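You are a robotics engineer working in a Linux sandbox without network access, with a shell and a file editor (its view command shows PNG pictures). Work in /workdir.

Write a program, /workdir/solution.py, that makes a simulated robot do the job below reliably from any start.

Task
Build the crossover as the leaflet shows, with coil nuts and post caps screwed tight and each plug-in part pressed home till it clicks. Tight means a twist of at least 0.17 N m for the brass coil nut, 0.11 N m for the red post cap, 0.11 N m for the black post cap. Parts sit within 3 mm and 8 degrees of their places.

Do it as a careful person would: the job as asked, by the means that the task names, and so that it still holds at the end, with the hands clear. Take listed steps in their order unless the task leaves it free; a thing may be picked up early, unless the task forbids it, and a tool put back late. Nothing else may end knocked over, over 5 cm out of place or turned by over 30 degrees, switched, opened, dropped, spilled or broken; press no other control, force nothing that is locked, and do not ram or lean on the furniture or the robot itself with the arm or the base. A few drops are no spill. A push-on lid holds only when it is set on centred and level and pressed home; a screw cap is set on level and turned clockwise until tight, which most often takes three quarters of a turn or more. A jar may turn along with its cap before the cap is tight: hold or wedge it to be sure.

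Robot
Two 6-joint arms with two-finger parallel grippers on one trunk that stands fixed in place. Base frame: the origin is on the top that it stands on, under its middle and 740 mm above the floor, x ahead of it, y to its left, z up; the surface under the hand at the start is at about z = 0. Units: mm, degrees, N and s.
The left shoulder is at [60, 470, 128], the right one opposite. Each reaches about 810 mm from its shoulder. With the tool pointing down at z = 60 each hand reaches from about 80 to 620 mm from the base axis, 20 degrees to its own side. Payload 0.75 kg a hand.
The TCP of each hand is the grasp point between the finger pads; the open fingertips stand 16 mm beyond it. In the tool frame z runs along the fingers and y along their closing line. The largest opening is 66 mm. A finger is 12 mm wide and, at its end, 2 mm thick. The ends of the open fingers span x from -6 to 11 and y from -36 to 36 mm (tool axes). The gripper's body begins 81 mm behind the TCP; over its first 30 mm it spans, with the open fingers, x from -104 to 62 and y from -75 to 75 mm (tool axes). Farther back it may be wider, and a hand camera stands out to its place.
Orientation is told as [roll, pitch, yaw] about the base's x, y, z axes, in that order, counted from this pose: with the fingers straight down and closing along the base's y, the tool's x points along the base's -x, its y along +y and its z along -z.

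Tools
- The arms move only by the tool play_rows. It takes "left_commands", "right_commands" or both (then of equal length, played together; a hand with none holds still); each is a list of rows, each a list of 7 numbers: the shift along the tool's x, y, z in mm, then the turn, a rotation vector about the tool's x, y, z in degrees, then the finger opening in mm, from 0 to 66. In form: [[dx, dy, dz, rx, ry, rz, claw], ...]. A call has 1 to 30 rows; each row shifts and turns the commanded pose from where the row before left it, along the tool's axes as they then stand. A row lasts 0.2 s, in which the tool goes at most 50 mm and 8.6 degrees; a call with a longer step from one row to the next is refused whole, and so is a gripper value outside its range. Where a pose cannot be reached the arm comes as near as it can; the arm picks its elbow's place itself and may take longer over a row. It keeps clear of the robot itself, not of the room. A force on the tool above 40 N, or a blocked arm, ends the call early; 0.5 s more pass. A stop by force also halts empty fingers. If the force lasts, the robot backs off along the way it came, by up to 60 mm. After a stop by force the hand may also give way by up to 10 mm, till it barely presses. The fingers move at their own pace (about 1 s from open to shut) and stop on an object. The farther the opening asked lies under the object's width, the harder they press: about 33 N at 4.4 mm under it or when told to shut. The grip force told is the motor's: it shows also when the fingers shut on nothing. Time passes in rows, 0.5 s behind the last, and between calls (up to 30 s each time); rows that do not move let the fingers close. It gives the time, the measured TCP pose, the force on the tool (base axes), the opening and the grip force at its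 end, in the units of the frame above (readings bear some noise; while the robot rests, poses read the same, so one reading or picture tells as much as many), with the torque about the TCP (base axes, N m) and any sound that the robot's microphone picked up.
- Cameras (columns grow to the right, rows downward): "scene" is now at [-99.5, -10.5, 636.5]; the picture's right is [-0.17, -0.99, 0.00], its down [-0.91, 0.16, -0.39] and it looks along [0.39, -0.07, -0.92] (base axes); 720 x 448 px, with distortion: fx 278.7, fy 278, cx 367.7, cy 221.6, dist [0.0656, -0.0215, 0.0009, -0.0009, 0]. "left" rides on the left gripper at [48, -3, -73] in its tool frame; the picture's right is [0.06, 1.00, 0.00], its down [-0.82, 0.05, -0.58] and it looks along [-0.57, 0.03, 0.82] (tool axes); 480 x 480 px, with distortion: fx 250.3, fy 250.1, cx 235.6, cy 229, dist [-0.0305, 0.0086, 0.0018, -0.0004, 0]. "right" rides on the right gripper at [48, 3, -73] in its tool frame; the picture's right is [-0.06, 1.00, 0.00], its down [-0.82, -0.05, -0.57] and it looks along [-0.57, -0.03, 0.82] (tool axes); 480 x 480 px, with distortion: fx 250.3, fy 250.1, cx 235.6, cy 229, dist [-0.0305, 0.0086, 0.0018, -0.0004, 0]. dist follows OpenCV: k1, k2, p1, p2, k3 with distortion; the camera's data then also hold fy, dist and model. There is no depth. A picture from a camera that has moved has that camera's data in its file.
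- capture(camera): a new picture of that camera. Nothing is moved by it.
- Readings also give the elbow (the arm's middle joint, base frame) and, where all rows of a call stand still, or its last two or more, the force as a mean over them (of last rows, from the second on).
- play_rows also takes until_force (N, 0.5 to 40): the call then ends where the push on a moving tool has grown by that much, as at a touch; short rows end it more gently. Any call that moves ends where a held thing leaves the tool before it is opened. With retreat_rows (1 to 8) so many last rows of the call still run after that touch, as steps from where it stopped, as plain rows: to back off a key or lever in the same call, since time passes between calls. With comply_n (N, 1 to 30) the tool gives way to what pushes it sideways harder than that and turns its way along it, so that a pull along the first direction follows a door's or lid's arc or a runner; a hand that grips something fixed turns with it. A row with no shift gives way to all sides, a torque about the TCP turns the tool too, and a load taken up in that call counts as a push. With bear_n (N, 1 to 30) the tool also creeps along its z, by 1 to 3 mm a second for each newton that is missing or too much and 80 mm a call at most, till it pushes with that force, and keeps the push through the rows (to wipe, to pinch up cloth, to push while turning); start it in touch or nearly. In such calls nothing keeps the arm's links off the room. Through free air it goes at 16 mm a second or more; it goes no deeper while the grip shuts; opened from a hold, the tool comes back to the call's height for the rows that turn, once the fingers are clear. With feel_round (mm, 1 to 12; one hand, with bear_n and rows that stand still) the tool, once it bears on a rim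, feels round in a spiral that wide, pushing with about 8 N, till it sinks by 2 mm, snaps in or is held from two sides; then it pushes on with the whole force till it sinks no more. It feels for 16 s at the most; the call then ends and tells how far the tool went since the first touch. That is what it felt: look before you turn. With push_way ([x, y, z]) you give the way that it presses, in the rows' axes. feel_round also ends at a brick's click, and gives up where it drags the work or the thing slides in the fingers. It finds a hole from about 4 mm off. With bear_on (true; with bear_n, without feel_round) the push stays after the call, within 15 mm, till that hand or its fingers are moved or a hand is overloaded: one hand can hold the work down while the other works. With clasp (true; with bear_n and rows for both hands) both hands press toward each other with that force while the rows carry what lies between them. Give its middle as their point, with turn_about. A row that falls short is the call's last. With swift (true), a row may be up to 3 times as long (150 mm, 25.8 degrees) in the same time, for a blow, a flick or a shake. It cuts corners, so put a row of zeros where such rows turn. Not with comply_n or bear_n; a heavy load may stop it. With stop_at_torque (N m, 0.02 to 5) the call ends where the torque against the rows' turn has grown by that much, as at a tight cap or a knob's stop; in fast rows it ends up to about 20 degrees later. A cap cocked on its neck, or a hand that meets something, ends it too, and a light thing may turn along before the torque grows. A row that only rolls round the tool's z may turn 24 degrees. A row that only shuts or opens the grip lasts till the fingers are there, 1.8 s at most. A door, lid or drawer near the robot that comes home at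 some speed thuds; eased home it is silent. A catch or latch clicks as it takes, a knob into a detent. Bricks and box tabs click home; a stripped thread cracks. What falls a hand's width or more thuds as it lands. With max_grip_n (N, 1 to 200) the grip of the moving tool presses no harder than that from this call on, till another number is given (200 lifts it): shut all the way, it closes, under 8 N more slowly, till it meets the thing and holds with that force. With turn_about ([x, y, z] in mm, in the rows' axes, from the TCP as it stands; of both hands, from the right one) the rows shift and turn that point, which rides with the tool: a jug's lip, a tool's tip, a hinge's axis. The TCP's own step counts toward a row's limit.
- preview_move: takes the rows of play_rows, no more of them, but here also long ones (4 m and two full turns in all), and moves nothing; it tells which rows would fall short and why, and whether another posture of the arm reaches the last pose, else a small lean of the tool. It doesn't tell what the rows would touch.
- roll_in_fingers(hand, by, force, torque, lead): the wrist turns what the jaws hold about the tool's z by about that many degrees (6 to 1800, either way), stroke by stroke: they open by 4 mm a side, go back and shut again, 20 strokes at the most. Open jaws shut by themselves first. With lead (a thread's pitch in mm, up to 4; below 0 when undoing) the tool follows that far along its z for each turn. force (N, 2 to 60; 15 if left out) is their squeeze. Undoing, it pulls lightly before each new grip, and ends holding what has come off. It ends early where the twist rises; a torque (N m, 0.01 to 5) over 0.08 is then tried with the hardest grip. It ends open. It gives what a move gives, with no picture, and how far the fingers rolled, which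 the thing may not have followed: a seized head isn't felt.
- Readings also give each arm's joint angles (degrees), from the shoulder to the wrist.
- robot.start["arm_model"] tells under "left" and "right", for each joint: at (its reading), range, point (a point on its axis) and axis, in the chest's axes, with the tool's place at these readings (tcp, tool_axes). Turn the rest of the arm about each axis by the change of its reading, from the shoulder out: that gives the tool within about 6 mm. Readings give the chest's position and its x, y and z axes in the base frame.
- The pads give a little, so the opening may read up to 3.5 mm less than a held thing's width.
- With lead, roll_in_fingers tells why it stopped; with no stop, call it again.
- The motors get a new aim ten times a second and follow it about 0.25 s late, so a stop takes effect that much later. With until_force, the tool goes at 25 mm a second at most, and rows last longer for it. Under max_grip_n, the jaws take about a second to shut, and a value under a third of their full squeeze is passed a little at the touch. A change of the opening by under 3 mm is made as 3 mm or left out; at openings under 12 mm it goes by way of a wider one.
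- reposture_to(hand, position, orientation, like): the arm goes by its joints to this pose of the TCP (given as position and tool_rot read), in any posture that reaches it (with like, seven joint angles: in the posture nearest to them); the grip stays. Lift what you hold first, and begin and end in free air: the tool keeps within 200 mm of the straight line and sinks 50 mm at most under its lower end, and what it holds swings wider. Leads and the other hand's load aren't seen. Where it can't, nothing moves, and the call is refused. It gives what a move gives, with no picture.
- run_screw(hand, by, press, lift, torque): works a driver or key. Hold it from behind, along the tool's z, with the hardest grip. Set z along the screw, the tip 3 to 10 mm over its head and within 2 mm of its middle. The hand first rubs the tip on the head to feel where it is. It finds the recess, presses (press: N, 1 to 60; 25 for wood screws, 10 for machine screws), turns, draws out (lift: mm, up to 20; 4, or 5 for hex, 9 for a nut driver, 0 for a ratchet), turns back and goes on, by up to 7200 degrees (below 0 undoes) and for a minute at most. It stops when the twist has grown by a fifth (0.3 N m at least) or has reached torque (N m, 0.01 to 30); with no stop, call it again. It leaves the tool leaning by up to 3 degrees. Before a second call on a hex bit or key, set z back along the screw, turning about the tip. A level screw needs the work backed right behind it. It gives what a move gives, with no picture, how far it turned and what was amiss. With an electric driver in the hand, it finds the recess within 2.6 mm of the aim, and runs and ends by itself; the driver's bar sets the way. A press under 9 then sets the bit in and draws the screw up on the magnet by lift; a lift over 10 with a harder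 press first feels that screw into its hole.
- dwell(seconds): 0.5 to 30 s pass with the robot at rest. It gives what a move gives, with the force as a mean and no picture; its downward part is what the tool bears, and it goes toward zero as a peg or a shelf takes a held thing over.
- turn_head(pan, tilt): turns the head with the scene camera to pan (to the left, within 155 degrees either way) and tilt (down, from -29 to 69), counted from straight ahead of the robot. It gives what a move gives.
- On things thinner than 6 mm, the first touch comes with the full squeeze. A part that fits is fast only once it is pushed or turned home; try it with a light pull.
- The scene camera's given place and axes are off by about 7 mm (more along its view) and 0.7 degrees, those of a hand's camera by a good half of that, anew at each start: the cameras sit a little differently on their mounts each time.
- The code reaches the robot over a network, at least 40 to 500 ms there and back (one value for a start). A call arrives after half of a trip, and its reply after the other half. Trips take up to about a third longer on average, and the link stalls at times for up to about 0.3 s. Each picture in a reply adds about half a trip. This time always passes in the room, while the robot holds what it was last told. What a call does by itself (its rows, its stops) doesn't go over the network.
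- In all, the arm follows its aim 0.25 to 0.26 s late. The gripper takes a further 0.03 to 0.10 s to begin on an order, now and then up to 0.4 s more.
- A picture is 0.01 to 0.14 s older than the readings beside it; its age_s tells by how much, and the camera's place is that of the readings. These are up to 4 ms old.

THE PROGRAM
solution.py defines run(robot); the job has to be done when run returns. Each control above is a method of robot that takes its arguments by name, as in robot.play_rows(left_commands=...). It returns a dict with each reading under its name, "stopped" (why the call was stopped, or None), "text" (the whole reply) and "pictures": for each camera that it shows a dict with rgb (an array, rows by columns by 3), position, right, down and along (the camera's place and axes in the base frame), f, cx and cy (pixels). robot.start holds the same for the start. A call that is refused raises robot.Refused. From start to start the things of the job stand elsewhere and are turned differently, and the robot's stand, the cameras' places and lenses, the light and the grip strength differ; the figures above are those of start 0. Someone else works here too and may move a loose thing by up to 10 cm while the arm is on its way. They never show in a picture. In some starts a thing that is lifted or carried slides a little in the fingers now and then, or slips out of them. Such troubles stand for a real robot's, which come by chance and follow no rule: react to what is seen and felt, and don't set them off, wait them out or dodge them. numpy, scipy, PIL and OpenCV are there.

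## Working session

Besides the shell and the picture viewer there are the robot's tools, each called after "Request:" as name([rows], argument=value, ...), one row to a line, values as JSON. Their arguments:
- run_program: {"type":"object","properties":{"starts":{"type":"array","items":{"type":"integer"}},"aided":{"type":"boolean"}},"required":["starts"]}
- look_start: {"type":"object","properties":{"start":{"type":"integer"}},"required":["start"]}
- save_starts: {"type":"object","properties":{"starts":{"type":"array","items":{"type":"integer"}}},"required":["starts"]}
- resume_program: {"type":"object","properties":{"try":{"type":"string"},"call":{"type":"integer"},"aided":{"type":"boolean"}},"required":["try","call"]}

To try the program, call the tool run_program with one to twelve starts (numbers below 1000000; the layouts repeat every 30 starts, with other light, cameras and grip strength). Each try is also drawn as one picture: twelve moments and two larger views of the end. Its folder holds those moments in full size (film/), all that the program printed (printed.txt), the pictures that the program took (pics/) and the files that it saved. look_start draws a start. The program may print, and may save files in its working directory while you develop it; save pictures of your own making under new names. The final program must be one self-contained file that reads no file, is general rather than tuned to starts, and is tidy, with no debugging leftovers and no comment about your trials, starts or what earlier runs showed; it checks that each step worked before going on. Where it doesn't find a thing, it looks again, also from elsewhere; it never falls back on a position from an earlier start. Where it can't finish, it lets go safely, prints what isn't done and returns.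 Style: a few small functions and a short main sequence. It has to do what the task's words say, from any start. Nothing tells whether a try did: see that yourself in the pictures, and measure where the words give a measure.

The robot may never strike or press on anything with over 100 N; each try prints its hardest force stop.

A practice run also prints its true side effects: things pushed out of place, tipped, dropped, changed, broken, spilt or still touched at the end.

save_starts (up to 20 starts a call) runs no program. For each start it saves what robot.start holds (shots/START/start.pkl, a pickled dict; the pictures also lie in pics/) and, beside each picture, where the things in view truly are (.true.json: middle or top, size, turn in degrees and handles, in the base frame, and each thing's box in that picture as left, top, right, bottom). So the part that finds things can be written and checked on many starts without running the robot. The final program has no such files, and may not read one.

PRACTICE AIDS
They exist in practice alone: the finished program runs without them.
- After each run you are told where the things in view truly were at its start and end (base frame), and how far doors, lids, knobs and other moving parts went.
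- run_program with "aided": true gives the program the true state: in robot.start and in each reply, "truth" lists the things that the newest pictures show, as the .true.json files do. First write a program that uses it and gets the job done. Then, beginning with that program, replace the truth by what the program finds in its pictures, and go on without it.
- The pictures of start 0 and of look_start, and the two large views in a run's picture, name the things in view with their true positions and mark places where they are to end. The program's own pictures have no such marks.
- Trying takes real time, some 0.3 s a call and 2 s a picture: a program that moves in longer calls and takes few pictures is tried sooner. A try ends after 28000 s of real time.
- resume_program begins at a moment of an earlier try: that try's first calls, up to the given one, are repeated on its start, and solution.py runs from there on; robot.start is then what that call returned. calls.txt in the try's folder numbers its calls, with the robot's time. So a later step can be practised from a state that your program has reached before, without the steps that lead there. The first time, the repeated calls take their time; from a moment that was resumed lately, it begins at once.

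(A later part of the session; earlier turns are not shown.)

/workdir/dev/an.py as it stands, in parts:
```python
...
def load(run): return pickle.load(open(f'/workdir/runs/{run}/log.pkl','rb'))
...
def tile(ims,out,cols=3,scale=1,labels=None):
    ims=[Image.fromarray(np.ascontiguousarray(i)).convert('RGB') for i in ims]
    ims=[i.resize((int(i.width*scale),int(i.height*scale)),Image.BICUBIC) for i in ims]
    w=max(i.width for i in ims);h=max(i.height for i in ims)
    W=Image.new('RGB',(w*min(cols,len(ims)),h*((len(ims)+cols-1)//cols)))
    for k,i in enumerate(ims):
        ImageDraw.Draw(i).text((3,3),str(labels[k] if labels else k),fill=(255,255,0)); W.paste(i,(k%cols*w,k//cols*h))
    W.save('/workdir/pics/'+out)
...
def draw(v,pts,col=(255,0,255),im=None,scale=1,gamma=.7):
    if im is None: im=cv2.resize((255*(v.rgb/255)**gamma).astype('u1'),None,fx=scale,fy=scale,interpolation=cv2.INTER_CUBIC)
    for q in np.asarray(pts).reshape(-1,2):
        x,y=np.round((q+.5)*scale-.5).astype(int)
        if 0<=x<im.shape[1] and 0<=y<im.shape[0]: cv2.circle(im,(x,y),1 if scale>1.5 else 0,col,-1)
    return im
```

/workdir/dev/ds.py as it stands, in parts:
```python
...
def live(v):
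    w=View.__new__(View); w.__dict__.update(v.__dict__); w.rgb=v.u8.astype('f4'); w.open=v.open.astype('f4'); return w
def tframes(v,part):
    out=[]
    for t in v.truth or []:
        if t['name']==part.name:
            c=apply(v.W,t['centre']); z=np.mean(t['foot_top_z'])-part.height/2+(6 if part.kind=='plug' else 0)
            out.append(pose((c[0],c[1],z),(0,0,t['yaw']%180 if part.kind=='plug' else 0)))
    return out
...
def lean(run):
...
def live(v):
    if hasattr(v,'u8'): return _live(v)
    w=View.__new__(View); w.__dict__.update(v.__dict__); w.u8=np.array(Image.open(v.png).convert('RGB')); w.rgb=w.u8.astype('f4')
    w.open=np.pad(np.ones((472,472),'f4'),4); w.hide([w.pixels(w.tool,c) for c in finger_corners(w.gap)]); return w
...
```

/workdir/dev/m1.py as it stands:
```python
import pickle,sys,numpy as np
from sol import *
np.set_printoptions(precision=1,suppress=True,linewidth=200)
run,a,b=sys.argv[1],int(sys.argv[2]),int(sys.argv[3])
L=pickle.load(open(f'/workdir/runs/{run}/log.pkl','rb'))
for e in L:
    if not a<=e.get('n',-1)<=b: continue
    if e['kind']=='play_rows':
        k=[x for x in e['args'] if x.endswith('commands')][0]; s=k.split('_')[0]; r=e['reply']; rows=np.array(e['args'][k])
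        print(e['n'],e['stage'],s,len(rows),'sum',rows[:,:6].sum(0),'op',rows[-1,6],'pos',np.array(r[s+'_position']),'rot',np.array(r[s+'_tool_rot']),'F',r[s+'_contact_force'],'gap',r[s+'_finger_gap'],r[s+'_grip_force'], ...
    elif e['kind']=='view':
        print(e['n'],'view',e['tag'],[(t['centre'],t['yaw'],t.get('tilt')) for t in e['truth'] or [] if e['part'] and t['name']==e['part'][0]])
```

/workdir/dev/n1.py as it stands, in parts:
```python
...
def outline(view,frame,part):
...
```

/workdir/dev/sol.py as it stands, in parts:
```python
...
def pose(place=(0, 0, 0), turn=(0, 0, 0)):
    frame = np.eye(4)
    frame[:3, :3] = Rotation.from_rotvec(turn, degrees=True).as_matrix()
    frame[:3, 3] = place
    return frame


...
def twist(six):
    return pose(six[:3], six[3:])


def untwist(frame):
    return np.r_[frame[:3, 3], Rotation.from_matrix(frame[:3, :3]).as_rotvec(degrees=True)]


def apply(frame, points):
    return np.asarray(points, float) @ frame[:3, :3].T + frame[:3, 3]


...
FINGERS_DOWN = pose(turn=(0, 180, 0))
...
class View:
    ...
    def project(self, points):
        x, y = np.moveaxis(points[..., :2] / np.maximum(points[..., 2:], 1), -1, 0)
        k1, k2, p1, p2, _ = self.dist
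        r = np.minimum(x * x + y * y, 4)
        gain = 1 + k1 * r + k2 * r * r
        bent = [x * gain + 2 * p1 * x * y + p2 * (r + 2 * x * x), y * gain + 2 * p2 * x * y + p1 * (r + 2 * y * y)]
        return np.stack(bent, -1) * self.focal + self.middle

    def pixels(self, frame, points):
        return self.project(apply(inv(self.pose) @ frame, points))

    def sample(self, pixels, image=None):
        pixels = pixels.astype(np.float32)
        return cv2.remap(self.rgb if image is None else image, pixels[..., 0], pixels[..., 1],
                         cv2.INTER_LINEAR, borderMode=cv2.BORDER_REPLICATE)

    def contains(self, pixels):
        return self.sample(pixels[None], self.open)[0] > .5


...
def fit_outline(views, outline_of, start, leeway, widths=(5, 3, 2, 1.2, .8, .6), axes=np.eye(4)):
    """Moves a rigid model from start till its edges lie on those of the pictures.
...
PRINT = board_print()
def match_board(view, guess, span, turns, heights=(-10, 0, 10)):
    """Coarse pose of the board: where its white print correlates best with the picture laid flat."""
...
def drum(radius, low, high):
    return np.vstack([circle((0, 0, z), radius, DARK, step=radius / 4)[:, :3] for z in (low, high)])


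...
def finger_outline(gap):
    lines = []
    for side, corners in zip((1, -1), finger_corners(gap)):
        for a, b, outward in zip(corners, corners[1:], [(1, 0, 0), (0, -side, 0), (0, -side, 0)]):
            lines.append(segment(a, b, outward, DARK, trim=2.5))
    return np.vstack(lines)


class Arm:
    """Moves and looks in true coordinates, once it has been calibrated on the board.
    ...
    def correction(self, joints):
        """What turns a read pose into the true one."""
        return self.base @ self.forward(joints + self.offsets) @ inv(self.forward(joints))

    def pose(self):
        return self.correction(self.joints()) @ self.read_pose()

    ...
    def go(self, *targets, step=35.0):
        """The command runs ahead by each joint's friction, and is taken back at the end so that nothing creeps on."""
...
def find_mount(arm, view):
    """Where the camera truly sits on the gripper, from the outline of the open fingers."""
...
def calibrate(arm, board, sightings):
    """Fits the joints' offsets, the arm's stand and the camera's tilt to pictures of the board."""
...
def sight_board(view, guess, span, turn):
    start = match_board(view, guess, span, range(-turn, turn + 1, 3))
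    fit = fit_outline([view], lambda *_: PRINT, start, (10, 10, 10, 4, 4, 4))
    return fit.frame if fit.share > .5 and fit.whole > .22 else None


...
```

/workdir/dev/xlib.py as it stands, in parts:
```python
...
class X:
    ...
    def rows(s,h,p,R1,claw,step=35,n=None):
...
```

```bash
cd /workdir/dev; cat ds.py; cat an.py; cat c1.py | head -50
```

```text
from an import *
import sol
from sol import *
np.set_printoptions(precision=2,suppress=True,linewidth=170)
def dataset(run):
    L=load(run); W=[e for e in L if e['kind']=='world']; W=W[0]['toworld'] if W else np.eye(4); out=[]; board=None
    for e in L:
        if e['kind']=='world': board=e['board']
        if e['kind']=='board': board=e['after']
        if e['kind']=='view':
            v=View.__new__(View); v.__dict__.update(e['view']); v.u8=v.rgb; v.side=e['side']; v.tag=e['tag']; v.truth=e['truth']; v.mount=e['mount']; v.n=e.get('n'); v.run=run; v.W=W; v.board=board
            v.open=v.open.astype('u1')
            v.part=[p for p in PARTS if e.get('part') and p.name==e['part'][0] and p.spot==e['part'][2]]; v.part=v.part[0] if v.part else None; out.append(v)
    return out
def live(v):
    w=View.__new__(View); w.__dict__.update(v.__dict__); w.rgb=v.u8.astype('f4'); w.open=v.open.astype('f4'); return w
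def tframes(v,part):
    out=[]
    for t in v.truth or []:
        if t['name']==part.name:
            c=apply(v.W,t['centre']); z=np.mean(t['foot_top_z'])-part.height/2+(6 if part.kind=='plug' else 0)
            out.append(pose((c[0],c[1],z),(0,0,t['yaw']%180 if part.kind=='plug' else 0)))
    return out
def tframe(v,part=None):
    f=tframes(v,part or v.part)
    return min(f,key=lambda f:norm(f[:3,3]-v.tool[:3,3])) if f else None
def crop(v,frame,h,size=200,im=None,scale=1):
    c=np.round(v.pixels(frame,[(0,0,h/2)])[0]*scale).astype(int); im=v.u8 if im is None else im; s=int(size*scale/2)
    im=cv2.copyMakeBorder(im,s,s,s,s,0); c=np.clip(c,0,int(479*scale)); return im[c[1]:c[1]+2*s,c[0]:c[0]+2*s]
RUNS=['025_start3','026_start5','026_start22','026_start19','026_start12','026_start8','026_start4']
def cached(run):
    out=[]
    for d in pickle.load(open(f'/workdir/dev/data_{run}.pkl','rb')):
        v=View.__new__(View); v.__dict__.update(d); v.part=[p for p in PARTS if p.name==v.part[0] and p.spot==v.part[2]][0] if v.part else None; out.append(v)
    return out
def good(v):
    return not ((v.run=='026_start4' and v.n>340) or (v.run=='026_start8' and v.n>79 and v.part.spot in('L2','C1','C3')))
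def lean(run):
    L=load(run); W=[e for e in L if e['kind']=='world']; W=W[0]['toworld'] if W else np.eye(4); out=[]
    for e in L:
        if e['kind']=='view':
            v=View.__new__(View); v.__dict__.update(e['view']); v.side=e['side']; v.tag=e['tag']; v.truth=e['truth']; v.mount=e['mount']; v.n=e['n']; v.run=run; v.W=W; v.board=e['board']; v.held=e['held']
            v.part=[p for p in PARTS if e.get('part') and p.name==e['part'][0] and p.spot==e['part'][2]]; v.part=v.part[0] if v.part else None; out.append(v)
    P=sorted(glob.glob(f'/workdir/runs/{run}/pics/*.png'),key=lambda p:int(p.split('/')[-1].split('_')[0]))[3:]; P=[p for p in P if 'scene' not in p]
    assert len(P)==len(out),(len(P),len(out))
    for v,p in zip(out,P): v.png=p
    return out
_live=live
def live(v):
    if hasattr(v,'u8'): return _live(v)
    w=View.__new__(View); w.__dict__.update(v.__dict__); w.u8=np.array(Image.open(v.png).convert('RGB')); w.rgb=w.u8.astype('f4')
    w.open=np.pad(np.ones((472,472),'f4'),4); w.hide([w.pixels(w.tool,c) for c in finger_corners(w.gap)]); return w
def fits(run): return {e['n']:Fit(*e['fit']) for e in load(run) if e['kind']=='fit'}
import pickle, numpy as np, cv2, glob
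from scipy.spatial.transform import Rotation as Rot
from PIL import Image, ImageDraw
def load(run): return pickle.load(open(f'/workdir/runs/{run}/log.pkl','rb'))
def K(p): return np.array([[p['f'],0,p['cx']],[0,p['fy'],p['cy']],[0,0,1]])
def camR(p):
    U,_,V=np.linalg.svd(np.array([p['right'],p['down'],p['along']]).T); return U@V
def proj(p,R,t,P):
    c=(np.asarray(P,float)-t)@R
    x,y=c[...,0]/c[...,2],c[...,1]/c[...,2]; k1,k2,p1,p2,k3=p['dist']; r=x*x+y*y
    g=1+k1*r+k2*r*r
    return np.stack([p['f']*(x*g+2*p1*x*y+p2*(r+2*x*x))+p['cx'],p['fy']*(y*g+p1*(r+2*y*y)+2*p2*x*y)+p['cy']],-1)
def ortho(p,R,t,c,z,s=3,W=150,H=105):
    u=np.arange(-W*s,W*s+1)/s; v=np.arange(H*s,-H*s-1,-1)/s
    U,V=np.meshgrid(u,v); P=np.stack([c[0]+V,c[1]-U,np.full_like(U,z)],-1)
    q=proj(p,R,t,P).astype('f4'); q[((P-t)@R)[...,2]<10]=-1
    return cv2.remap(p['rgb'],q[...,0],q[...,1],cv2.INTER_CUBIC)
def tile(ims,out,cols=3,scale=1,labels=None):
    ims=[Image.fromarray(np.ascontiguousarray(i)).convert('RGB') for i in ims]
    ims=[i.resize((int(i.width*scale),int(i.height*scale)),Image.BICUBIC) for i in ims]
    w=max(i.width for i in ims);h=max(i.height for i in ims)
    W=Image.new('RGB',(w*min(cols,len(ims)),h*((len(ims)+cols-1)//cols)))
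    for k,i in enumerate(ims):
        ImageDraw.Draw(i).text((3,3),str(labels[k] if labels else k),fill=(255,255,0)); W.paste(i,(k%cols*w,k//cols*h))
    W.save('/workdir/pics/'+out)
class FakeRobot:
    def __init__(s,n): s.start=pickle.load(open(f'/workdir/shots/{n}/start.pkl','rb'))
def views(run,cls):
    out=[]
    for e in load(run):
        if e['kind']=='view':
            v=cls.__new__(cls); v.__dict__.update(e['view']); v.rgb=v.rgb.astype('f4'); v.side=e['side']; v.tag=e['tag']; v.truth=e['truth']; v.mount=e['mount']; v.clock=e['clock']; out.append(v)
    return out
def draw(v,pts,col=(255,0,255),im=None,scale=1,gamma=.7):
    if im is None: im=cv2.resize((255*(v.rgb/255)**gamma).astype('u1'),None,fx=scale,fy=scale,interpolation=cv2.INTER_CUBIC)
    for q in np.asarray(pts).reshape(-1,2):
        x,y=np.round((q+.5)*scale-.5).astype(int)
        if 0<=x<im.shape[1] and 0<=y<im.shape[0]: cv2.circle(im,(x,y),1 if scale>1.5 else 0,col,-1)
    return im
from sol import *; from an import *; import time
np.set_printoptions(precision=2, suppress=True, linewidth=200)
for run,n in (('008_start3',3),('008_start5',5)):
    V=views(run,View); w=[e for e in load(run) if e['kind']=='world'][0]
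    board=pose(w['board'][:3,3],(0,0,-90))
    for side in('left','right'):
        vs=[v for v in V if v.side==side and v.tag==''][-6:]
        a=Arm(FakeRobot(n),side); S=[]; g=w['board']
        for v in vs:
            s=sight_board(v,g,30,range(-15,16,3))
            if s is not None: S.append((v,inv(s)@v.pose)); g=s
        t=time.time(); r=calibrate(a,board,S); print(side,len(S),r,a.offsets,untwist(a.base),untwist(inv(a.read_mount)@a.mount),time.time()-t)
        print(np.array([untwist(inv(a.correction(v.joints)@v.read_tool)@board@c@inv(a.mount)) for v,c in S]).std(0))
```

```bash
cd /workdir/dev; cat > s1.py <<'EOF'
from ds import *
import sys
def survey(run,side):
    V=[v for v in lean(run) if v.tag=='' and v.n<45 and v.side==side]
    return V[-6:]
def mkarm(run,side):
    m=[e for e in load(run) if e['kind']=='mark'][0]
    d=[a for a in m['arms'] if a['side']==side][0]; a=Arm.__new__(Arm); a.__dict__.update(d); return a,m['world'][0]
if __name__=='__main__':
    run,side=sys.argv[1:3]
    a,board=mkarm(run,side); g=board; S=[]; ims=[]
    for v in survey(run,side):
        v=live(v); start=match_board(v,g,30,range(-15,16,3)); f=fit_outline([v],lambda *_:PRINT,start,(10,10,10,4,4,4))
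        print(v.n,'%.2f %.2f'%(f.share,f.whole),untwist(f.frame),'start',untwist(start)); S.append((v,inv(f.frame)@v.pose)); g=f.frame
        ims.append(draw(v,v.pixels(f.frame,PRINT[:,:3])))
    for v,_ in S: print('mount',*find_mount(a,v))
    print(calibrate(a,board,S),a.offsets,untwist(a.base))
    for v,c in S: print(untwist(inv(a.correction(v.joints)@v.read_tool)@board@c@inv(a.mount)))
    tile(ims,'s1.png')
EOF
python3 s1.py 037_start151 left
```

```text
5 0.81 0.68 [289.76  24.63  16.26   0.46   2.71 -89.69] start [290.21  23.91  12.6    0.     0.   -90.  ]
7 0.84 0.41 [292.96  22.16  16.53  -0.06   2.54 -89.16] start [292.77  22.65  16.11   0.46   2.71 -89.69]
9 0.82 0.55 [285.22  25.99  15.77   0.83   2.7  -89.28] start [284.9   26.04  16.87  -0.06   2.54 -89.16]
11 0.77 0.72 [283.57  34.36  17.37   1.77   2.22 -88.87] start [284.13  33.97  16.1    0.83   2.7  -89.28]
13 0.81 0.59 [281.9   32.98  16.63   1.52   2.7  -89.25] start [281.59  33.32  17.33   1.77   2.22 -88.87]
15 0.82 0.57 [285.08  28.16  15.84   1.02   2.8  -89.5 ] start [284.96  28.03  16.36   1.52   2.7  -89.25]
mount [ 7.19 -0.63  2.7  -0.08  0.04 -0.07] 0.6852948228958899
mount [ 7.18 -2.88  5.   -0.09  0.09  0.04] 0.7098466122994949
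mount [ 7.17 -2.89  4.94 -0.1   0.09  0.05] 0.6918079459206864
mount [ 7.28 -0.58  2.69 -0.08  0.01  0.01] 0.6643801663381005
mount [ 7.22 -0.62  2.77 -0.07  0.04 -0.01] 0.6809961163155349
mount [ 7.24 -0.52  2.62 -0.07  0.03  0.03] 0.6463745409897502
1.4345596652531485 [-0.   -0.96  0.72  0.19 -1.29 -1.68] [-0.75 -2.9   3.24 -0.24 -0.1   0.7 ]
[ 0.55  0.49 -0.16  0.08  0.25 -0.06]
[ 3.22 -0.14 -0.55  0.07  0.02  0.06]
[ 0.4   0.64 -0.3  -0.    0.05 -0.02]
[-1.38  0.83  0.17 -0.09 -0.09  0.18]
[ 1.18  0.96  0.06  0.04 -0.25 -0.  ]
[-1.89  0.55 -0.43 -0.26 -0.04 -0.16]
```

```bash
cd /workdir/dev; cat > s2.py <<'EOF'
from s1 import *
run,side=sys.argv[1:3]
a,board=mkarm(run,side); g=board; S=[]; ims=[]
for v in survey(run,side):
    v=live(v); seen=sight_board(v,g,30,15); S.append((v,inv(seen)@v.pose)); g=seen
def cal(arm,six,free=.01):
    by=arm.read_mount@twist(six); tips=pose((4,0,16))
    spread=np.array([.1,.4,.4,6,3,6]+[20,20,8,.2,.2,6]+[.4]*3+[free]*3)
    def misfit(sc):
        x=sc*spread; arm.offsets,arm.base=x[:6],pose(arm.shoulder)@twist(x[6:12])@pose(-arm.shoulder)
        arm.mount=tips@pose(turn=x[12:15])@inv(tips)@by@pose(x[15:])
        E=[untwist(inv(arm.correction(v.joints)@v.read_tool)@board@c@inv(arm.mount)) for v,c in S]
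        return np.r_[np.ravel(np.divide(E,[.5,.5,.5,.2,.2,.2])),sc]
    s=least_squares(misfit,np.zeros(18),method='lm',max_nfev=200); return np.sqrt(np.mean(misfit(s.x)**2)),arm.offsets,untwist(inv(arm.read_mount)@arm.mount)
for six in ([7.2,-.6,2.7,0,0,0],[7.2,-2.9,5,0,0,0]): print(cal(a,six)); print(' free',cal(a,six,5))
v=S[1][0]; v.open[4:-4,4:-4]=1; outline=finger_outline(v.gap)
for shift in [(0,0,0),(5,0,0),(-5,0,0),(0,5,0),(0,-5,0),(0,0,5),(0,0,-5),(10,0,0),(-10,0,0)]:
    f=fit_outline([v],lambda *_:outline,v.pose@inv(a.read_mount)@pose(shift),(4,4,4,.1,.1,.1),(8,5,3,2,1.2,.8,.6),a.read_mount)
    print(shift,'%.2f %.2f'%(f.share,f.whole),untwist(inv(a.read_mount)@inv(f.frame)@v.pose))
for six in ([7.2,-.6,2.7,0,0,0],[7.2,-2.9,5,0,0,0]):
    ims.append(draw(v,v.project(apply(inv(a.read_mount@twist(six)),outline[:,:3])),scale=2)[380:])
tile(ims,'s2.png',1)
EOF
python3 s2.py 037_start151 left
```

```text
(np.float64(1.4012088446805349), array([-0.  , -0.94,  0.68,  0.16, -1.3 , -1.69]), array([ 7.08, -1.83,  2.5 , -0.73,  0.09, -0.13]))
 free (np.float64(0.44934653650852574), array([-0.  , -0.03,  0.  ,  0.42, -2.05, -1.17]), array([ 9.88,  0.51, -4.95, -0.54,  0.1 ,  0.08]))
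(np.float64(1.6569236367370979), array([-0.  , -0.78,  0.59,  0.11, -1.52, -1.59]), array([ 7.08, -3.96,  4.85, -0.64,  0.09, -0.13]))
 free (np.float64(0.49190375798703223), array([-0.  , -0.03,  0.01,  0.43, -2.05, -1.17]), array([ 9.87,  0.45, -4.82, -0.54,  0.1 ,  0.08]))
(0, 0, 0) 0.52 0.52 [ 5.73 -1.58 -1.65 -0.02  0.01  0.05]
(5, 0, 0) 0.55 0.55 [ 5.31 -1.91  8.24 -0.12  0.05  0.17]
(-5, 0, 0) 0.39 0.39 [ 2.75 -2.57 -2.53 -0.05 -0.02  0.02]
(0, 5, 0) 0.32 0.32 [-2.66 -5.52  0.68 -0.03  0.   -0.01]
(0, -5, 0) 0.71 0.71 [ 7.18 -2.88  5.   -0.09  0.09  0.04]
(0, 0, 5) 0.48 0.48 [ 4.97 -0.92 -4.85 -0.02  0.01 -0.01]
(0, 0, -5) 0.59 0.59 [ 5.86 -4.91  9.94 -0.1   0.06  0.1 ]
(10, 0, 0) 0.32 0.32 [ 2.33 11.75  1.12 -0.    0.03  0.06]
(-10, 0, 0) 0.41 0.41 [ 2.78 -8.56 -4.85 -0.    0.    0.01]
```

View /workdir/pics/s2.png

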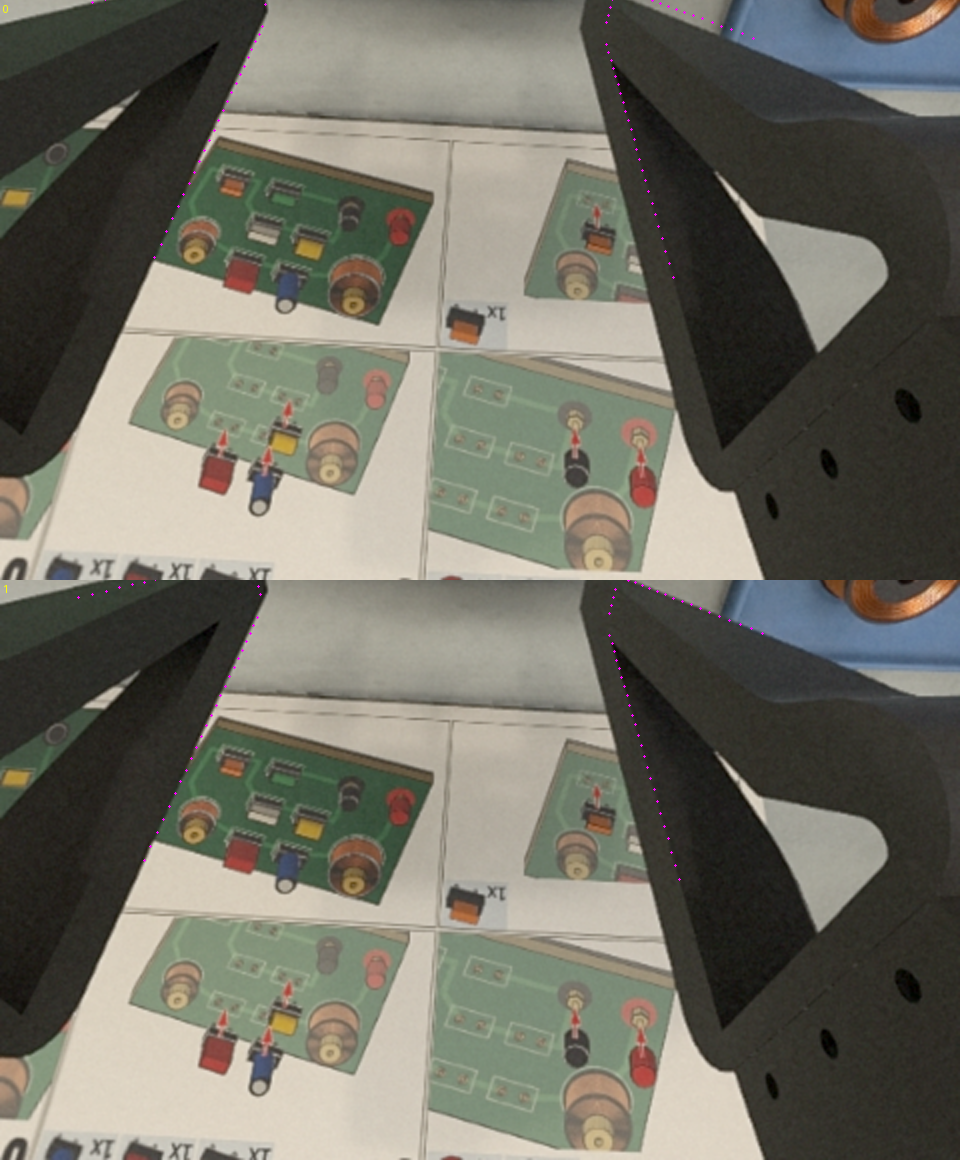

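```bash
cd /workdir/dev; cat > s3.py <<'EOF'
from s1 import *
import itertools,time
rng=np.random.default_rng(0)
def fm(rm,view,shifts,widths=(8,5,3,2,1.2,.8,.6)):
    outline=finger_outline(view.gap); view.open[4:-4,4:-4]=1
    fits=[fit_outline([view],lambda *_:outline,view.pose@inv(rm)@pose(s),(4,4,4,.1,.1,.1),widths,rm) for s in shifts]
    b=max(fits,key=lambda f:f.whole); return inv(b.frame)@view.pose,b.whole
G={'g7':list(itertools.product((-7,0,7),repeat=3)),'g4x':list(itertools.product((-9,-3,3,9),repeat=3))}
runs=sorted(r.split('/')[-1] for r in glob.glob('/workdir/runs/03[17]_start*'))
for run in runs:
  for side in('left','right'):
    a,board=mkarm(run,side); V=[live(v) for v in survey(run,side)]; t=time.time()
    R=[fm(a.read_mount,v,G['g7']) for v in V]; t=time.time()-t
    X=np.array([untwist(inv(a.read_mount)@m)[:3] for m,w in R]); W=np.array([w for m,w in R]); true=np.median(X,0)
    bad={k:0 for k in G}
    for i in range(6):
        d=rng.normal(0,6,3); d*=min(1,15/norm(d)); rm=a.read_mount@pose(true+d)
        for k in G:
            m,w=fm(rm,V[i],G[k]); bad[k]+=norm(untwist(inv(a.read_mount)@m)[:3]-true)>1
    print(run,side,true,'used',untwist(inv(a.read_mount)@a.mount)[:3],'spread %.1f'%abs(X-true).max(),'whole %.2f %.2f'%(W.min(),W.max()),'t %.1f'%t,{k:int(b) for k,b in bad.items()},flush=True)
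EOF
timeout 560 python3 s3.py
```

```text
031_start70 left [ 0.24 -0.34 -2.63] used [ 0.27 -0.93 -2.72] spread 0.2 whole 0.84 0.86 t 1.7 {'g7': 0, 'g4x': 0}
031_start70 right [-1.08 -0.25 -0.82] used [-1.27 -0.23 -0.81] spread 0.1 whole 0.83 0.86 t 1.7 {'g7': 0, 'g4x': 0}
031_start74 left [-3.22  0.97  5.5 ] used [-2.79  0.93  5.47] spread 0.2 whole 0.82 0.86 t 1.4 {'g7': 1, 'g4x': 0}
031_start74 right [1.38 0.54 1.15] used [1.32 0.26 1.11] spread 0.1 whole 0.83 0.85 t 1.6 {'g7': 2, 'g4x': 0}
031_start76 left [-2.83  0.25 -0.61] used [-2.63  0.06 -0.64] spread 0.1 whole 0.84 0.87 t 1.4 {'g7': 0, 'g4x': 0}
031_start76 right [2.03 3.32 2.63] used [1.86 2.95 2.56] spread 0.1 whole 0.83 0.86 t 1.4 {'g7': 0, 'g4x': 0}
031_start85 left [-1.6  -3.34 -2.83] used [-1.23 -3.58 -2.86] spread 0.1 whole 0.83 0.86 t 1.4 {'g7': 0, 'g4x': 0}
031_start85 right [ 6.18  2.99 -3.19] used [ 6.34  2.34 -3.29] spread 0.2 whole 0.82 0.86 t 1.3 {'g7': 0, 'g4x': 0}
031_start87 left [ 2.92 -2.56 -0.47] used [ 3.27 -2.7  -0.47] spread 0.1 whole 0.81 0.86 t 1.3 {'g7': 1, 'g4x': 1}
031_start87 right [-0.13 -2.62 -0.69] used [ 0.07 -2.79 -0.7 ] spread 0.1 whole 0.81 0.86 t 1.3 {'g7': 0, 'g4x': 0}
031_start89 left [ 0.62  1.53 -3.99] used [ 0.5   1.78 -3.94] spread 0.1 whole 0.84 0.86 t 1.3 {'g7': 1, 'g4x': 0}
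031_start89 right [-0.45 -2.79  2.51] used [-0.43 -3.39  2.43] spread 0.1 whole 0.85 0.86 t 1.3 {'g7': 0, 'g4x': 0}
037_start130 left [ 1.78  0.91 -1.56] used [ 1.6  0.7 -1.6] spread 0.1 whole 0.84 0.86 t 1.3 {'g7': 0, 'g4x': 0}
037_start130 right [2.53 3.11 8.32] used [2.79 2.29 8.17] spread 0.1 whole 0.83 0.86 t 1.3 {'g7': 0, 'g4x': 0}
037_start134 left [ 3.01 -0.06 -5.35] used [ 3.32 -0.57 -5.42] spread 0.1 whole 0.83 0.86 t 1.3 {'g7': 0, 'g4x': 0}
037_start134 right [ 2.13  7.33 -2.25] used [ 1.84  7.4  -2.24] spread 0.1 whole 0.84 0.87 t 1.3 {'g7': 0, 'g4x': 0}
037_start145 left [-5.05 -1.72 -0.62] used [-4.76 -1.32 -0.57] spread 0.1 whole 0.85 0.86 t 1.3 {'g7': 1, 'g4x': 1}
037_start145 right [ 0.21  2.62 -9.71] used [ 0.08  2.09 -9.79] spread 0.1 whole 0.83 0.86 t 1.3 {'g7': 0, 'g4x': 0}
037_start150 left [ 1.62 -1.17  7.67] used [ 1.81 -1.3   7.66] spread 0.1 whole 0.82 0.87 t 1.3 {'g7': 0, 'g4x': 0}
037_start150 right [ 3.29 -0.77  2.86] used [ 2.98 -1.25  2.77] spread 0.1 whole 0.84 0.86 t 1.3 {'g7': 0, 'g4x': 0}
037_start151 left [10.06  1.22 -5.2 ] used [ 7.14 -1.76  2.56] spread 0.1 whole 0.82 0.86 t 1.4 {'g7': 0, 'g4x': 0}
037_start151 right [-2.12 -0.82  7.46] used [-1.96 -0.84  7.45] spread 0.1 whole 0.82 0.86 t 1.4 {'g7': 0, 'g4x': 0}
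037_start152 left [-1.82  0.96  0.84] used [-1.72  0.62  0.78] spread 0.1 whole 0.82 0.86 t 1.4 {'g7': 0, 'g4x': 0}
037_start152 right [-2.2   2.04 -4.09] used [-2.04  1.76 -4.14] spread 0.1 whole 0.85 0.86 t 1.3 {'g7': 0, 'g4x': 0}
037_start156 left [-0.15  0.46  0.26] used [0.26 0.25 0.22] spread 0.1 whole 0.84 0.86 t 1.3 {'g7': 0, 'g4x': 0}
037_start156 right [-0.79  1.53 -0.13] used [-0.58  1.47 -0.14] spread 0.1 whole 0.83 0.86 t 1.4 {'g7': 0, 'g4x': 0}
037_start157 left [ 1.82 -4.67  1.52] used [ 1.78 -4.65  1.52] spread 0.1 whole 0.85 0.87 t 1.4 {'g7': 0, 'g4x': 0}
037_start157 right [-1.56 -4.42 -0.8 ] used [-1.65 -4.29 -0.78] spread 0.1 whole 0.84 0.86 t 1.3 {'g7': 0, 'g4x': 0}
037_start159 left [ 1.39  3.11 -1.79] used [ 1.67  3.24 -1.75] spread 0.1 whole 0.84 0.86 t 1.4 {'g7': 0, 'g4x': 0}
037_start159 right [ 3.83 -2.05 -3.19] used [ 3.69 -2.91 -3.31] spread 0.1 whole 0.81 0.86 t 1.4 {'g7': 0, 'g4x': 0}
037_start168 left [-0.07 -2.08 -1.84] used [-0.16 -2.32 -1.88] spread 0.1 whole 0.83 0.86 t 1.5 {'g7': 0, 'g4x': 0}
037_start168 right [-1.44  2.93  1.2 ] used [-1.7   3.02  1.23] spread 0.1 whole 0.83 0.87 t 1.4 {'g7': 0, 'g4x': 0}
037_start170 left [-5.4   1.61 -0.72] used [-5.31  1.43 -0.76] spread 0.1 whole 0.82 0.85 t 1.4 {'g7': 0, 'g4x': 0}
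037_start170 right [-1.55  4.26 -0.9 ] used [-1.84  4.56 -0.83] spread 0.1 whole 0.81 0.86 t 1.4 {'g7': 0, 'g4x': 0}
037_start171 left [ 5.98 -1.85 -0.1 ] used [ 6.6  -2.52 -0.15] spread 0.2 whole 0.85 0.86 t 1.4 {'g7': 1, 'g4x': 0}
037_start171 right [ 1.59 -2.18  4.08] used [ 1.52 -2.16  4.09] spread 0.2 whole 0.83 0.85 t 1.4 {'g7': 1, 'g4x': 0}
```

```bash
cd /workdir/dev; cat > s4.py <<'EOF'
from ds import *
from collections import defaultdict
runs=sorted(r.split('/')[-1] for r in glob.glob('/workdir/runs/03[167]_start*'))
D=defaultdict(list)
for run in runs:
    L=[e for e in load(run) if e['kind']=='play_rows']
    for e in L:
        k=[x for x in e['args'] if x.endswith('commands')][0]; s=k.split('_')[0]; r=e['reply']; rows=np.array(e['args'][k]); st=e['stage'].split('/')[-1]
        if len(rows)<4 or abs(rows[-2,:6]).max()>0 or abs(rows[-1,:6]).max()==0: continue   # go() only
        R=Rotation.from_euler('xyz',r[s+'_tool_rot'],degrees=True).as_matrix()@FINGERS_DOWN[:3,:3]
        F=np.array(r[s+'_contact_force']); D[st].append((-F@R[:,2],norm(F),run,e['n'],e['stage']))
for st,X in D.items():
    a=np.array([x[0] for x in X]); b=np.array([x[1] for x in X]); print(st,len(a),np.percentile(a,[0,1,50,99,99.8,100]),np.percentile(b,[50,99,100]))
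    seen=set()
    for x in sorted(X,reverse=True):
        if x[0]>6 and (x[2],x[3]//8) not in seen and '151' not in x[2]: seen.add((x[2],x[3]//8)); print('      %.1f %.1f'%x[:2],*x[2:])
EOF
python3 s4.py | head -70
```

```text
 419 [-5.25 -3.28  0.    3.11  3.54  3.97] [1.87 6.67 8.  ]
travel 2746 [-4.14 -2.85 -0.39  1.78  2.3   7.42] [1.49 6.27 8.01]
      7.4 7.6 037_start130 745 pick/grasp/travel
grasp 333 [-2.11 -1.81 -0.34 12.65 16.65 16.92] [ 1.49 14.06 17.54]
      16.9 17.5 031_start89 92 pick/grasp
      8.7 9.0 031_start89 87 pick/grasp
      6.8 6.9 031_start74 226 pick/grasp
pick 247 [-4.26 -3.33 -1.12  0.61  0.9   0.99] [1.87 6.01 7.16]
engage 201 [-4.   -3.22 -0.68  0.93  1.05  1.06] [2.01 7.08 7.33]
slip_in 1138 [-4.54 -3.42 -0.6   1.58  3.24  4.71] [2.24 7.19 8.84]
withdraw 293 [-2.64 -2.24 -0.45  1.5   1.71  1.8 ] [1.75 6.77 7.41]
set_down 41 [-3.19 -2.8  -0.9   1.36  1.44  1.46] [2.13 4.69 5.09]
regrip 509 [-2.29 -1.91 -0.27  1.16  1.73  2.01] [1.54 4.95 5.7 ]
close_in 923 [-2.14 -1.85 -0.1  28.4  35.24 36.16] [ 1.63 30.97 37.76]
      27.6 32.9 037_start157 266 pick/grasp/close_in
      25.8 31.0 037_start157 331 pick/grasp/close_in
      25.7 31.6 036_start145 137 hand_over/close_in
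      25.4 27.3 037_start157 397 pick/grasp/close_in
      24.0 30.3 036_start145 135 hand_over/close_in
      15.8 17.9 037_start157 263 pick/grasp/close_in
      11.7 11.8 036_start134 214 pick/grasp/close_in
      10.6 10.9 036_start134 216 pick/grasp/close_in
      9.4 9.4 037_start170 67 pick/grasp/close_in
      8.7 8.8 037_start170 63 pick/grasp/close_in
      8.2 8.7 036_start133 170 pick/grasp/close_in
creep 261 [-2.4  -2.23 -0.51  1.16  1.49  1.77] [1.73 6.19 6.93]
pick_fallen 37 [-2.59 -2.41 -0.84  1.1   1.34  1.4 ] [1.49 3.76 3.86]
hand_over 12 [-1.13 -1.13 -0.38  0.46  0.5   0.51] [1.39 2.62 2.69]
lay_aside 3 [-1.19 -1.17 -0.52  0.8   0.82  0.82] [1.3  3.83 3.88]
screw_home 4 [-2.13 -2.09 -0.43  0.14  0.15  0.15] [2.87 3.58 3.6 ]
```

```bash
cd /workdir/dev; for a in "037_start170 56 72" "036_start133 166 175" "036_start134 210 220" "031_start74 220 230"; do set -- $a; echo == $a; python3 m1.py $a | cut -c1-175 | grep -v view; awk -v a=$2 -v b=$3 -F'[][]' '$2>=a && $2<=b' ../runs/$1/printed.txt | cut -c1-130; done
```

```text
== 037_start170 56 72
57 pick/grasp/travel left 11 sum [-81.6 -56.3  55.7  -0.7  -9.8  -0.4] op 59.0 pos [399.1 190.9  73.9] rot [0.5 1.8 0.5] F [-1.7, 1.0, -0.5] gap 59.0 0.1 t 93.4 
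59 pick/grasp/close_in left 7 sum [-1.   1.9 33.  -0.1 -0.5 -0.1] op 59.0 pos [398.6 193.5  41.5] rot [0.8 1.2 0.8] F [-0.8, 0.3, -0.1] gap 59.0 0.0 t 95.6 
61 pick/grasp/close_in left 6 sum [-2.3 -1.4 21.8 -0.  -0.  -0. ] op 59.0 pos [400.4 193.   20.7] rot [0.9 1.3 0.6] F [-1.8, 2.9, 3.5] gap 58.6 0.0 t 97.5 
62 pick/grasp/close_in left 5 sum [ 0.1 -0.3  1.   0.2 -0.   0. ] op 59.0 pos [401.6 191.9  20.4] rot [0.6 0.9 0.6] F [-2.2, 2.1, 7.4] gap 59.0 0.1 t 99.0 
63 pick/grasp/close_in left 4 sum [ 0.9  0.5  0.8 -0.   0.2  0. ] op 59.0 pos [401.7 191.8  20.5] rot [0.3 1.  0.6] F [-1.6, 0.2, 8.7] gap 59.2 0.2 t 100.4 
64 pick/grasp/close_in left 4 sum [ 1.   0.6  0.8 -0.2  0.2  0. ] op 59.0 pos [401.5 192.1  20.6] rot [0.3 1.  0.4] F [-1.2, 0.4, 0.8] gap 58.8 0.0 t 101.8 
65 pick/grasp/close_in left 4 sum [ 0.9  0.4  0.9 -0.2  0.2 -0.1] op 59.0 pos [401.4 192.8  20.5] rot [0.6 0.8 0.5] F [4.2, -2.8, 7.2] gap 58.8 0.0 t 103.2 
66 pick/grasp/close_in left 4 sum [ 0.8 -0.1  0.9  0.   0.3 -0. ] op 59.0 pos [401.1 193.   20.6] rot [0.5 1.  0.6] F [2.5, -1.0, 4.9] gap 58.8 0.1 t 104.7 
67 pick/grasp/close_in left 4 sum [ 0.6 -0.2  1.  -0.1  0.2  0. ] op 59.0 pos [401.1 192.9  20.6] rot [0.4 1.1 0.6] F [0.7, -0.2, 9.4] gap 59.2 0.5 t 106.1 
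69 pick/grasp/close_in left 1 sum [0. 0. 0. 0. 0. 0.] op 0.0 pos [401.5 193.8  20.5] rot [0.5 1.1 0.6] F [0.6, 0.7, 8.4] gap 39.2 33.1 t 107.9 
70 pick left 8 sum [ -0.8   1.1 -19.6   0.1  -0.2   0. ] op 0.0 pos [397.2 196.6  28.7] rot [1.3 2.3 0.9] F [-1.7, 0.5, -1.8] gap 39.2 32.8 t 110.0 
71 carry/travel left 16 sum [  72.4 -167.5  -58.3   -0.9   -0.4    0.1] op 0.0 pos [332.   26.4  83.4] rot [2.5 1.3 0.6] F [1.4, -0.5, -1.1] gap 39.2 33.5 t 113.9 
[56]          search whole 0.84 err [ 3.4 -1.8 -3.8] tilt 0
[56]     search small coil/L2 -> l [397.1 199.2   0.    0.    0.   -0.2]
[58]          refit whole 0.66 err [ 1.4  0.8 -4.3] tilt 0
[60]          refit whole 0.65 err [ 3.1 -0.3 -4.3] tilt 0
[68]          refit whole 0.60 err [ 3.3  0.1 -3.6] tilt 0
[69]      grasp l small coil/L2 -> None [   1.1    0.    20.8   -0.  -179.8   -0. ]
[72]          sight whole 0.73 slide [-1.1  0.   4.   0.  -1.9  0. ] held err [ 2.5  0.3 -4.5] tilt 1 gap 39.2
== 036_start133 166 175
167 pick/grasp/close_in left 8 sum [-2.5 -2.6 41.5  0.2  0.   0.1] op 43.0 pos [275.8 248.2  35.6] rot [ 1.4 -0.1 -1.5] F [0.1, -1.6, -0.8] gap 42.9 0.2 t 320.7 
169 pick/grasp/close_in left 6 sum [-0.4 -0.6 15.1  0.   0.   0. ] op 43.0 pos [276.1 248.5  20.4] rot [ 1.3  0.  -1.7] F [-1.8, 1.1, 3.1] gap 42.5 0.1 t 322.9 
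170 pick/grasp/close_in left 4 sum [ 0.2  0.6 -0.2  0.  -0.  -0.1] op 43.0 pos [276.3 248.4  20.4] rot [ 1.1  0.  -1.4] F [-2.8, 0.0, 8.2] gap 43.3 0.5 t 324.4 
171 pick/grasp/close_in left 4 sum [ 0.3  0.7 -0.2 -0.1 -0.   0.1] op 43.0 pos [276.7 249.   20.7] rot [ 1.   0.  -1.2] F [-1.0, -1.8, 2.5] gap 42.5 0.1 t 325.9 
172 pick/grasp/close_in left 4 sum [ 0.6  0.3 -0.  -0.2 -0.   0.2] op 43.0 pos [276.6 249.1  20.6] rot [ 1.2 -0.2 -1.5] F [-0.4, -1.7, 2.5] gap 42.9 0.0 t 327.4 
173 pick/grasp/close_in left 4 sum [ 0.5  0.2 -0.1 -0.   0.1  0.1] op 43.0 pos [276.6 249.1  20.6] rot [ 1.2 -0.3 -1.6] F [1.3, -2.0, 3.4] gap 42.9 0.0 t 328.9 
174 pick/grasp/close_in left 4 sum [ 0.5  0.2 -0.1 -0.   0.2  0. ] op 43.0 pos [276.2 249.6  20.7] rot [ 1.4 -0.1 -1.6] F [0.1, 0.0, -1.1] gap 42.9 0.1 t 330.4 
[166]          refit whole 0.81 err [ 0.3 -0.1 -0.1] tilt 0
[168]          refit whole 0.76 err [ 0.7 -0.2 -0.2] tilt 0
[175]          refit whole 0.79 err [ 1.2 -0.  -0.3] tilt 0
== 036_start134 210 220
210 pick/grasp/close_in left 6 sum [-1.1 -0.4 21.8 -0.  -0.1 -0.1] op 40.5 pos [278.7 169.8  30.9] rot [ 0.1  2.4 -0.2] F [-1.5, 1.8, 9.2] gap 40.0 0.2 t 365.7 
211 pick/grasp/close_in left 4 sum [ 0.2  0.9  1.3 -0.1  0.  -0.2] op 40.5 pos [278.8 169.8  30.8] rot [-0.1  2.2 -0.2] F [-0.7, 1.5, 9.1] gap 40.0 0.0 t 367.1 
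212 pick/grasp/close_in left 4 sum [ 0.2  0.9  1.2 -0.2  0.1 -0.2] op 40.5 pos [278.8 169.8  30.8] rot [-0.2  2.2  0.1] F [-2.9, 1.8, 8.9] gap 40.3 0.1 t 368.5 
213 pick/grasp/close_in left 4 sum [ 0.2  0.9  1.3 -0.3  0.1  0. ] op 40.5 pos [278.8 169.9  30.9] rot [0.  2.1 0.3] F [-0.9, 1.7, 7.5] gap 40.6 0.2 t 369.9 
214 pick/grasp/close_in left 4 sum [ 0.2  0.8  1.3 -0.2  0.2  0.1] op 40.5 pos [278.8 169.8  30.8] rot [-0.1  2.1  0.2] F [-0.3, 1.3, 11.7] gap 40.3 0.1 t 371.3 
215 pick/grasp/close_in left 4 sum [ 0.2  0.8  1.3 -0.2  0.2  0.1] op 40.5 pos [278.9 169.9  30.8] rot [-0.1  2.2  0.2] F [-2.0, 0.6, 9.3] gap 40.6 0.1 t 372.7 
216 pick/grasp/close_in left 4 sum [ 0.2  0.8  1.2 -0.2  0.1  0.1] op 40.5 pos [278.9 169.8  30.9] rot [0.  2.3 0.2] F [-2.1, 0.8, 10.7] gap 40.6 0.4 t 374.1 
218 pick/grasp/close_in left 1 sum [0. 0. 0. 0. 0. 0.] op 0.0 pos [279.1 170.7  27.8] rot [0.4 2.6 0.3] F [-0.8, -0.1, 5.2] gap 20.1 32.5 t 375.5 
219 pick left 8 sum [  0.3  -0.4 -17.2  -0.1   0.2  -0.1] op 0.0 pos [277.7 174.5  36.8] rot [1.5 3.6 0.3] F [-0.2, 0.2, -1.5] gap 20.1 33.3 t 377.7 
220 engage/carry/travel left 14 sum [ -10.6 -139.4  -62.2   -0.3   -0.1    0.9] op 0.0 pos [292.7  31.9  89.8] rot [ 2.4  3.5 -0.6] F [-0.4, 1.2, 0.3] gap 20.1 33.3 t 381.1 
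[217]          refit whole 0.68 err [-1.1 -1.1  0.3] tilt 0
[218]      grasp l black post cap/IN- -> None [  0.4   0.   20.1   0.  179.8   0. ]
== 031_start74 220 230
220 pick/grasp/travel left 18 sum [ 59.  267.1 -81.2   0.8  -0.1   0.2] op 43.0 pos [274.7 293.4 170.9] rot [-2.   2.1 -0.6] F [-0.8, 0.2, 0.2] gap 42.5 0.0 t 362.6 
221 pick/grasp/travel right 18 sum [-60.5 322.6  73.1   1.2   0.4  -0.2] op 43.0 pos [333.4  14.6  97.3] rot [-0.8  1.4  1.8] F [-1.5, -2.0, -1.2] gap 42.9 0.1 t 367.1 
223 pick/grasp right 8 sum [ 3.8  2.8 39.7 -0.6 -0.   0.1] op 43.0 pos [326.   18.8  54.5] rot [-0.1  1.4  1.7] F [-2.0, -2.8, -0.2] gap 42.9 0.0 t 369.4 
224 pick/grasp right 5 sum [-1.6 -0.9 -1.9  0.  -0.   0. ] op 43.0 pos [328.6  18.1  56.7] rot [0.  1.4 1.5] F [1.1, 3.2, -0.3] gap 42.9 0.0 t 370.9 
226 pick/grasp right 6 sum [-0.6  0.4 14.9  0.  -0.   0. ] op 43.0 pos [327.9  17.6  41.3] rot [-0.4  1.6  1.5] F [0.7, 1.0, 6.8] gap 42.1 0.1 t 372.9 
227 pick/grasp right 4 sum [-0.6 -0.1 -0.9 -0.1 -0.1 -0.1] op 43.0 pos [329.1  19.1  41.9] rot [0.1 1.1 1.6] F [2.5, 2.9, 0.8] gap 42.9 0.1 t 374.2 
228 pick/grasp right 5 sum [ 0.  -0.8 -0.5  0.2  0.2 -0. ] op 43.0 pos [329.2  19.3  41.6] rot [0.1 1.1 1.6] F [1.1, 1.4, -1.3] gap 42.9 0.0 t 375.8 
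229 pick/grasp right 5 sum [ 0.1 -0.9 -0.7  0.2  0.2 -0. ] op 43.0 pos [328.6  17.8  43.8] rot [-0.3  1.5  1.9] F [-1.7, -3.0, -0.9] gap 42.9 0.2 t 377.4 
230 pick/grasp right 4 sum [-0.3 -0.   0.7 -0.1 -0.1  0.1] op 43.0 pos [329.6  18.1  43.7] rot [-0.1  1.4  1.7] F [0.8, 2.6, 0.2] gap 42.9 0.0 t 378.8 
[222]          refit whole 0.78 err [-0.6 -0.5  0.9] tilt 0
[225]          refit whole 0.69 err [-0.4 -0.3  0.5] tilt 0
```

```bash
cd /workdir/dev; cat > s5.py <<'EOF'
from ds import *
runs=sorted(r.split('/')[-1] for r in glob.glob('/workdir/runs/03[167]_start*')+glob.glob('/workdir/runs/028_start*'))
for run in runs:
    try: V=[v for v in lean(run) if v.tag.endswith('search') and v.part.kind!='plug' and v.side=='left']
    except AssertionError: print(run,'skip'); continue
    out=[]; grey=[]
    for v in V[:7]:
        w=live(v)
        for f in tframes(v,v.part):
            if abs(f[2,3]-5)>1.5: continue
            for z in (5,0):
                top=f[:3,3]+(0,0,.75*v.part.height); ray=top-v.pose[:3,3]; p=top+ray*(z-5)/ray[2]; p[2]=z
                a=w.sample(w.pixels(pose(p),drum(v.part.width/2+8,0,0))[None])[0]+12; r=a[:,2]/a[:,0]
                out.append(np.percentile(r,[50,75,85]))
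        px=w.pixels(np.eye(4),[(v.board[0,3]+x,v.board[1,3]+y,0) for x,y in [(-120,150),(-130,200),(-150,250),(120,200),(130,260)]])
        a=w.sample(px[None])[0]+12; grey+=list((a[:,2]/a[:,0])[w.contains(px)])
    if out: print(run,len(out),'min',np.min(out,0),'med',np.median(out,0),'grey',np.percentile(grey,[50,90]) if grey else '')
EOF
python3 s5.py; grep -h " search .* -> . \[" ../runs/03[167]_start*/printed.txt | grep -v "capacitor\|resistor\|fuse" | sed 's/.*-> . \[//' | awk '{print $3}' | sort | uniq -c
```

```text
028_start33 10 min [1.65 1.69 1.7 ] med [1.66 1.7  1.71] grey [1.71 1.79]
028_start35 14 min [1.61 1.64 1.65] med [1.62 1.67 1.69] grey [1.43 1.87]
028_start38 16 min [1.59 1.61 1.63] med [1.62 1.64 1.66] grey [1.3  1.67]
028_start4 12 min [1.55 1.58 1.6 ] med [1.58 1.63 1.64] grey [0.96 1.26]
028_start45 14 min [1.5  1.58 1.58] med [1.57 1.6  1.61] grey [1.63 1.7 ]
028_start52 20 min [1.5  1.53 1.56] med [1.52 1.59 1.61] grey [1.1  1.43]
031_start70 16 min [1.47 1.52 1.54] med [1.51 1.55 1.57] grey [1.6  1.63]
031_start74 16 min [1.81 1.85 1.87] med [1.83 1.88 1.91] grey [1.45 1.88]
031_start76 14 min [1.47 1.51 1.54] med [1.53 1.57 1.58] grey [1.02 1.3 ]
031_start85 14 min [1.67 1.72 1.74] med [1.71 1.75 1.76] grey [1.77 1.85]
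031_start87 14 min [1.65 1.69 1.7 ] med [1.68 1.72 1.74] grey [1.81 1.84]
031_start89 16 min [1.37 1.43 1.43] med [1.41 1.46 1.5 ] grey [1.04 1.48]
036_start130 4 min [1.53 1.58 1.6 ] med [1.55 1.59 1.62] grey [1.64 1.77]
036_start133 6 min [1.55 1.57 1.61] med [1.62 1.66 1.66] grey [0.97 0.98]
036_start134 4 min [1.51 1.55 1.56] med [1.52 1.55 1.57] grey [1.23 1.58]
036_start136 2 min [1.8  1.85 1.86] med [1.81 1.86 1.88] grey [1.21 1.31]
036_start145 2 min [1.56 1.59 1.61] med [1.57 1.6  1.61] grey [1.63 1.67]
037_start130 4 min [1.54 1.59 1.62] med [1.56 1.6  1.64] grey [1.64 1.76]
037_start134 2 min [1.52 1.56 1.58] med [1.53 1.56 1.59] grey [1.24 1.51]
037_start145 2 min [1.57 1.59 1.61] med [1.57 1.6  1.61] grey [1.62 1.68]
037_start150 14 min [1.54 1.57 1.58] med [1.58 1.59 1.62] grey [1.47 1.76]
037_start151 24 min [1.17 1.51 1.53] med [1.49 1.54 1.56] grey [1.53 1.76]
037_start152 14 min [1.62 1.65 1.66] med [1.65 1.7  1.72] grey [1.45 1.85]
037_start156 14 min [1.57 1.61 1.62] med [1.6  1.62 1.65] grey [1.27 1.8 ]
037_start157 14 min [1.58 1.64 1.66] med [1.62 1.66 1.68] grey [1.2  1.81]
037_start159 14 min [1.44 1.47 1.49] med [1.47 1.51 1.53] grey [1.53 1.67]
037_start168 14 min [1.57 1.64 1.67] med [1.65 1.69 1.71] grey [1.81 1.97]
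037_start170 14 min [1.52 1.58 1.6 ] med [1.56 1.6  1.62] grey [0.94 0.96]
037_start171 14 min [1.63 1.66 1.67] med [1.65 1.68 1.7 ] grey [1.61 1.69]
      4 0.
      3 22.6
      2 22.7
    110 5.
```

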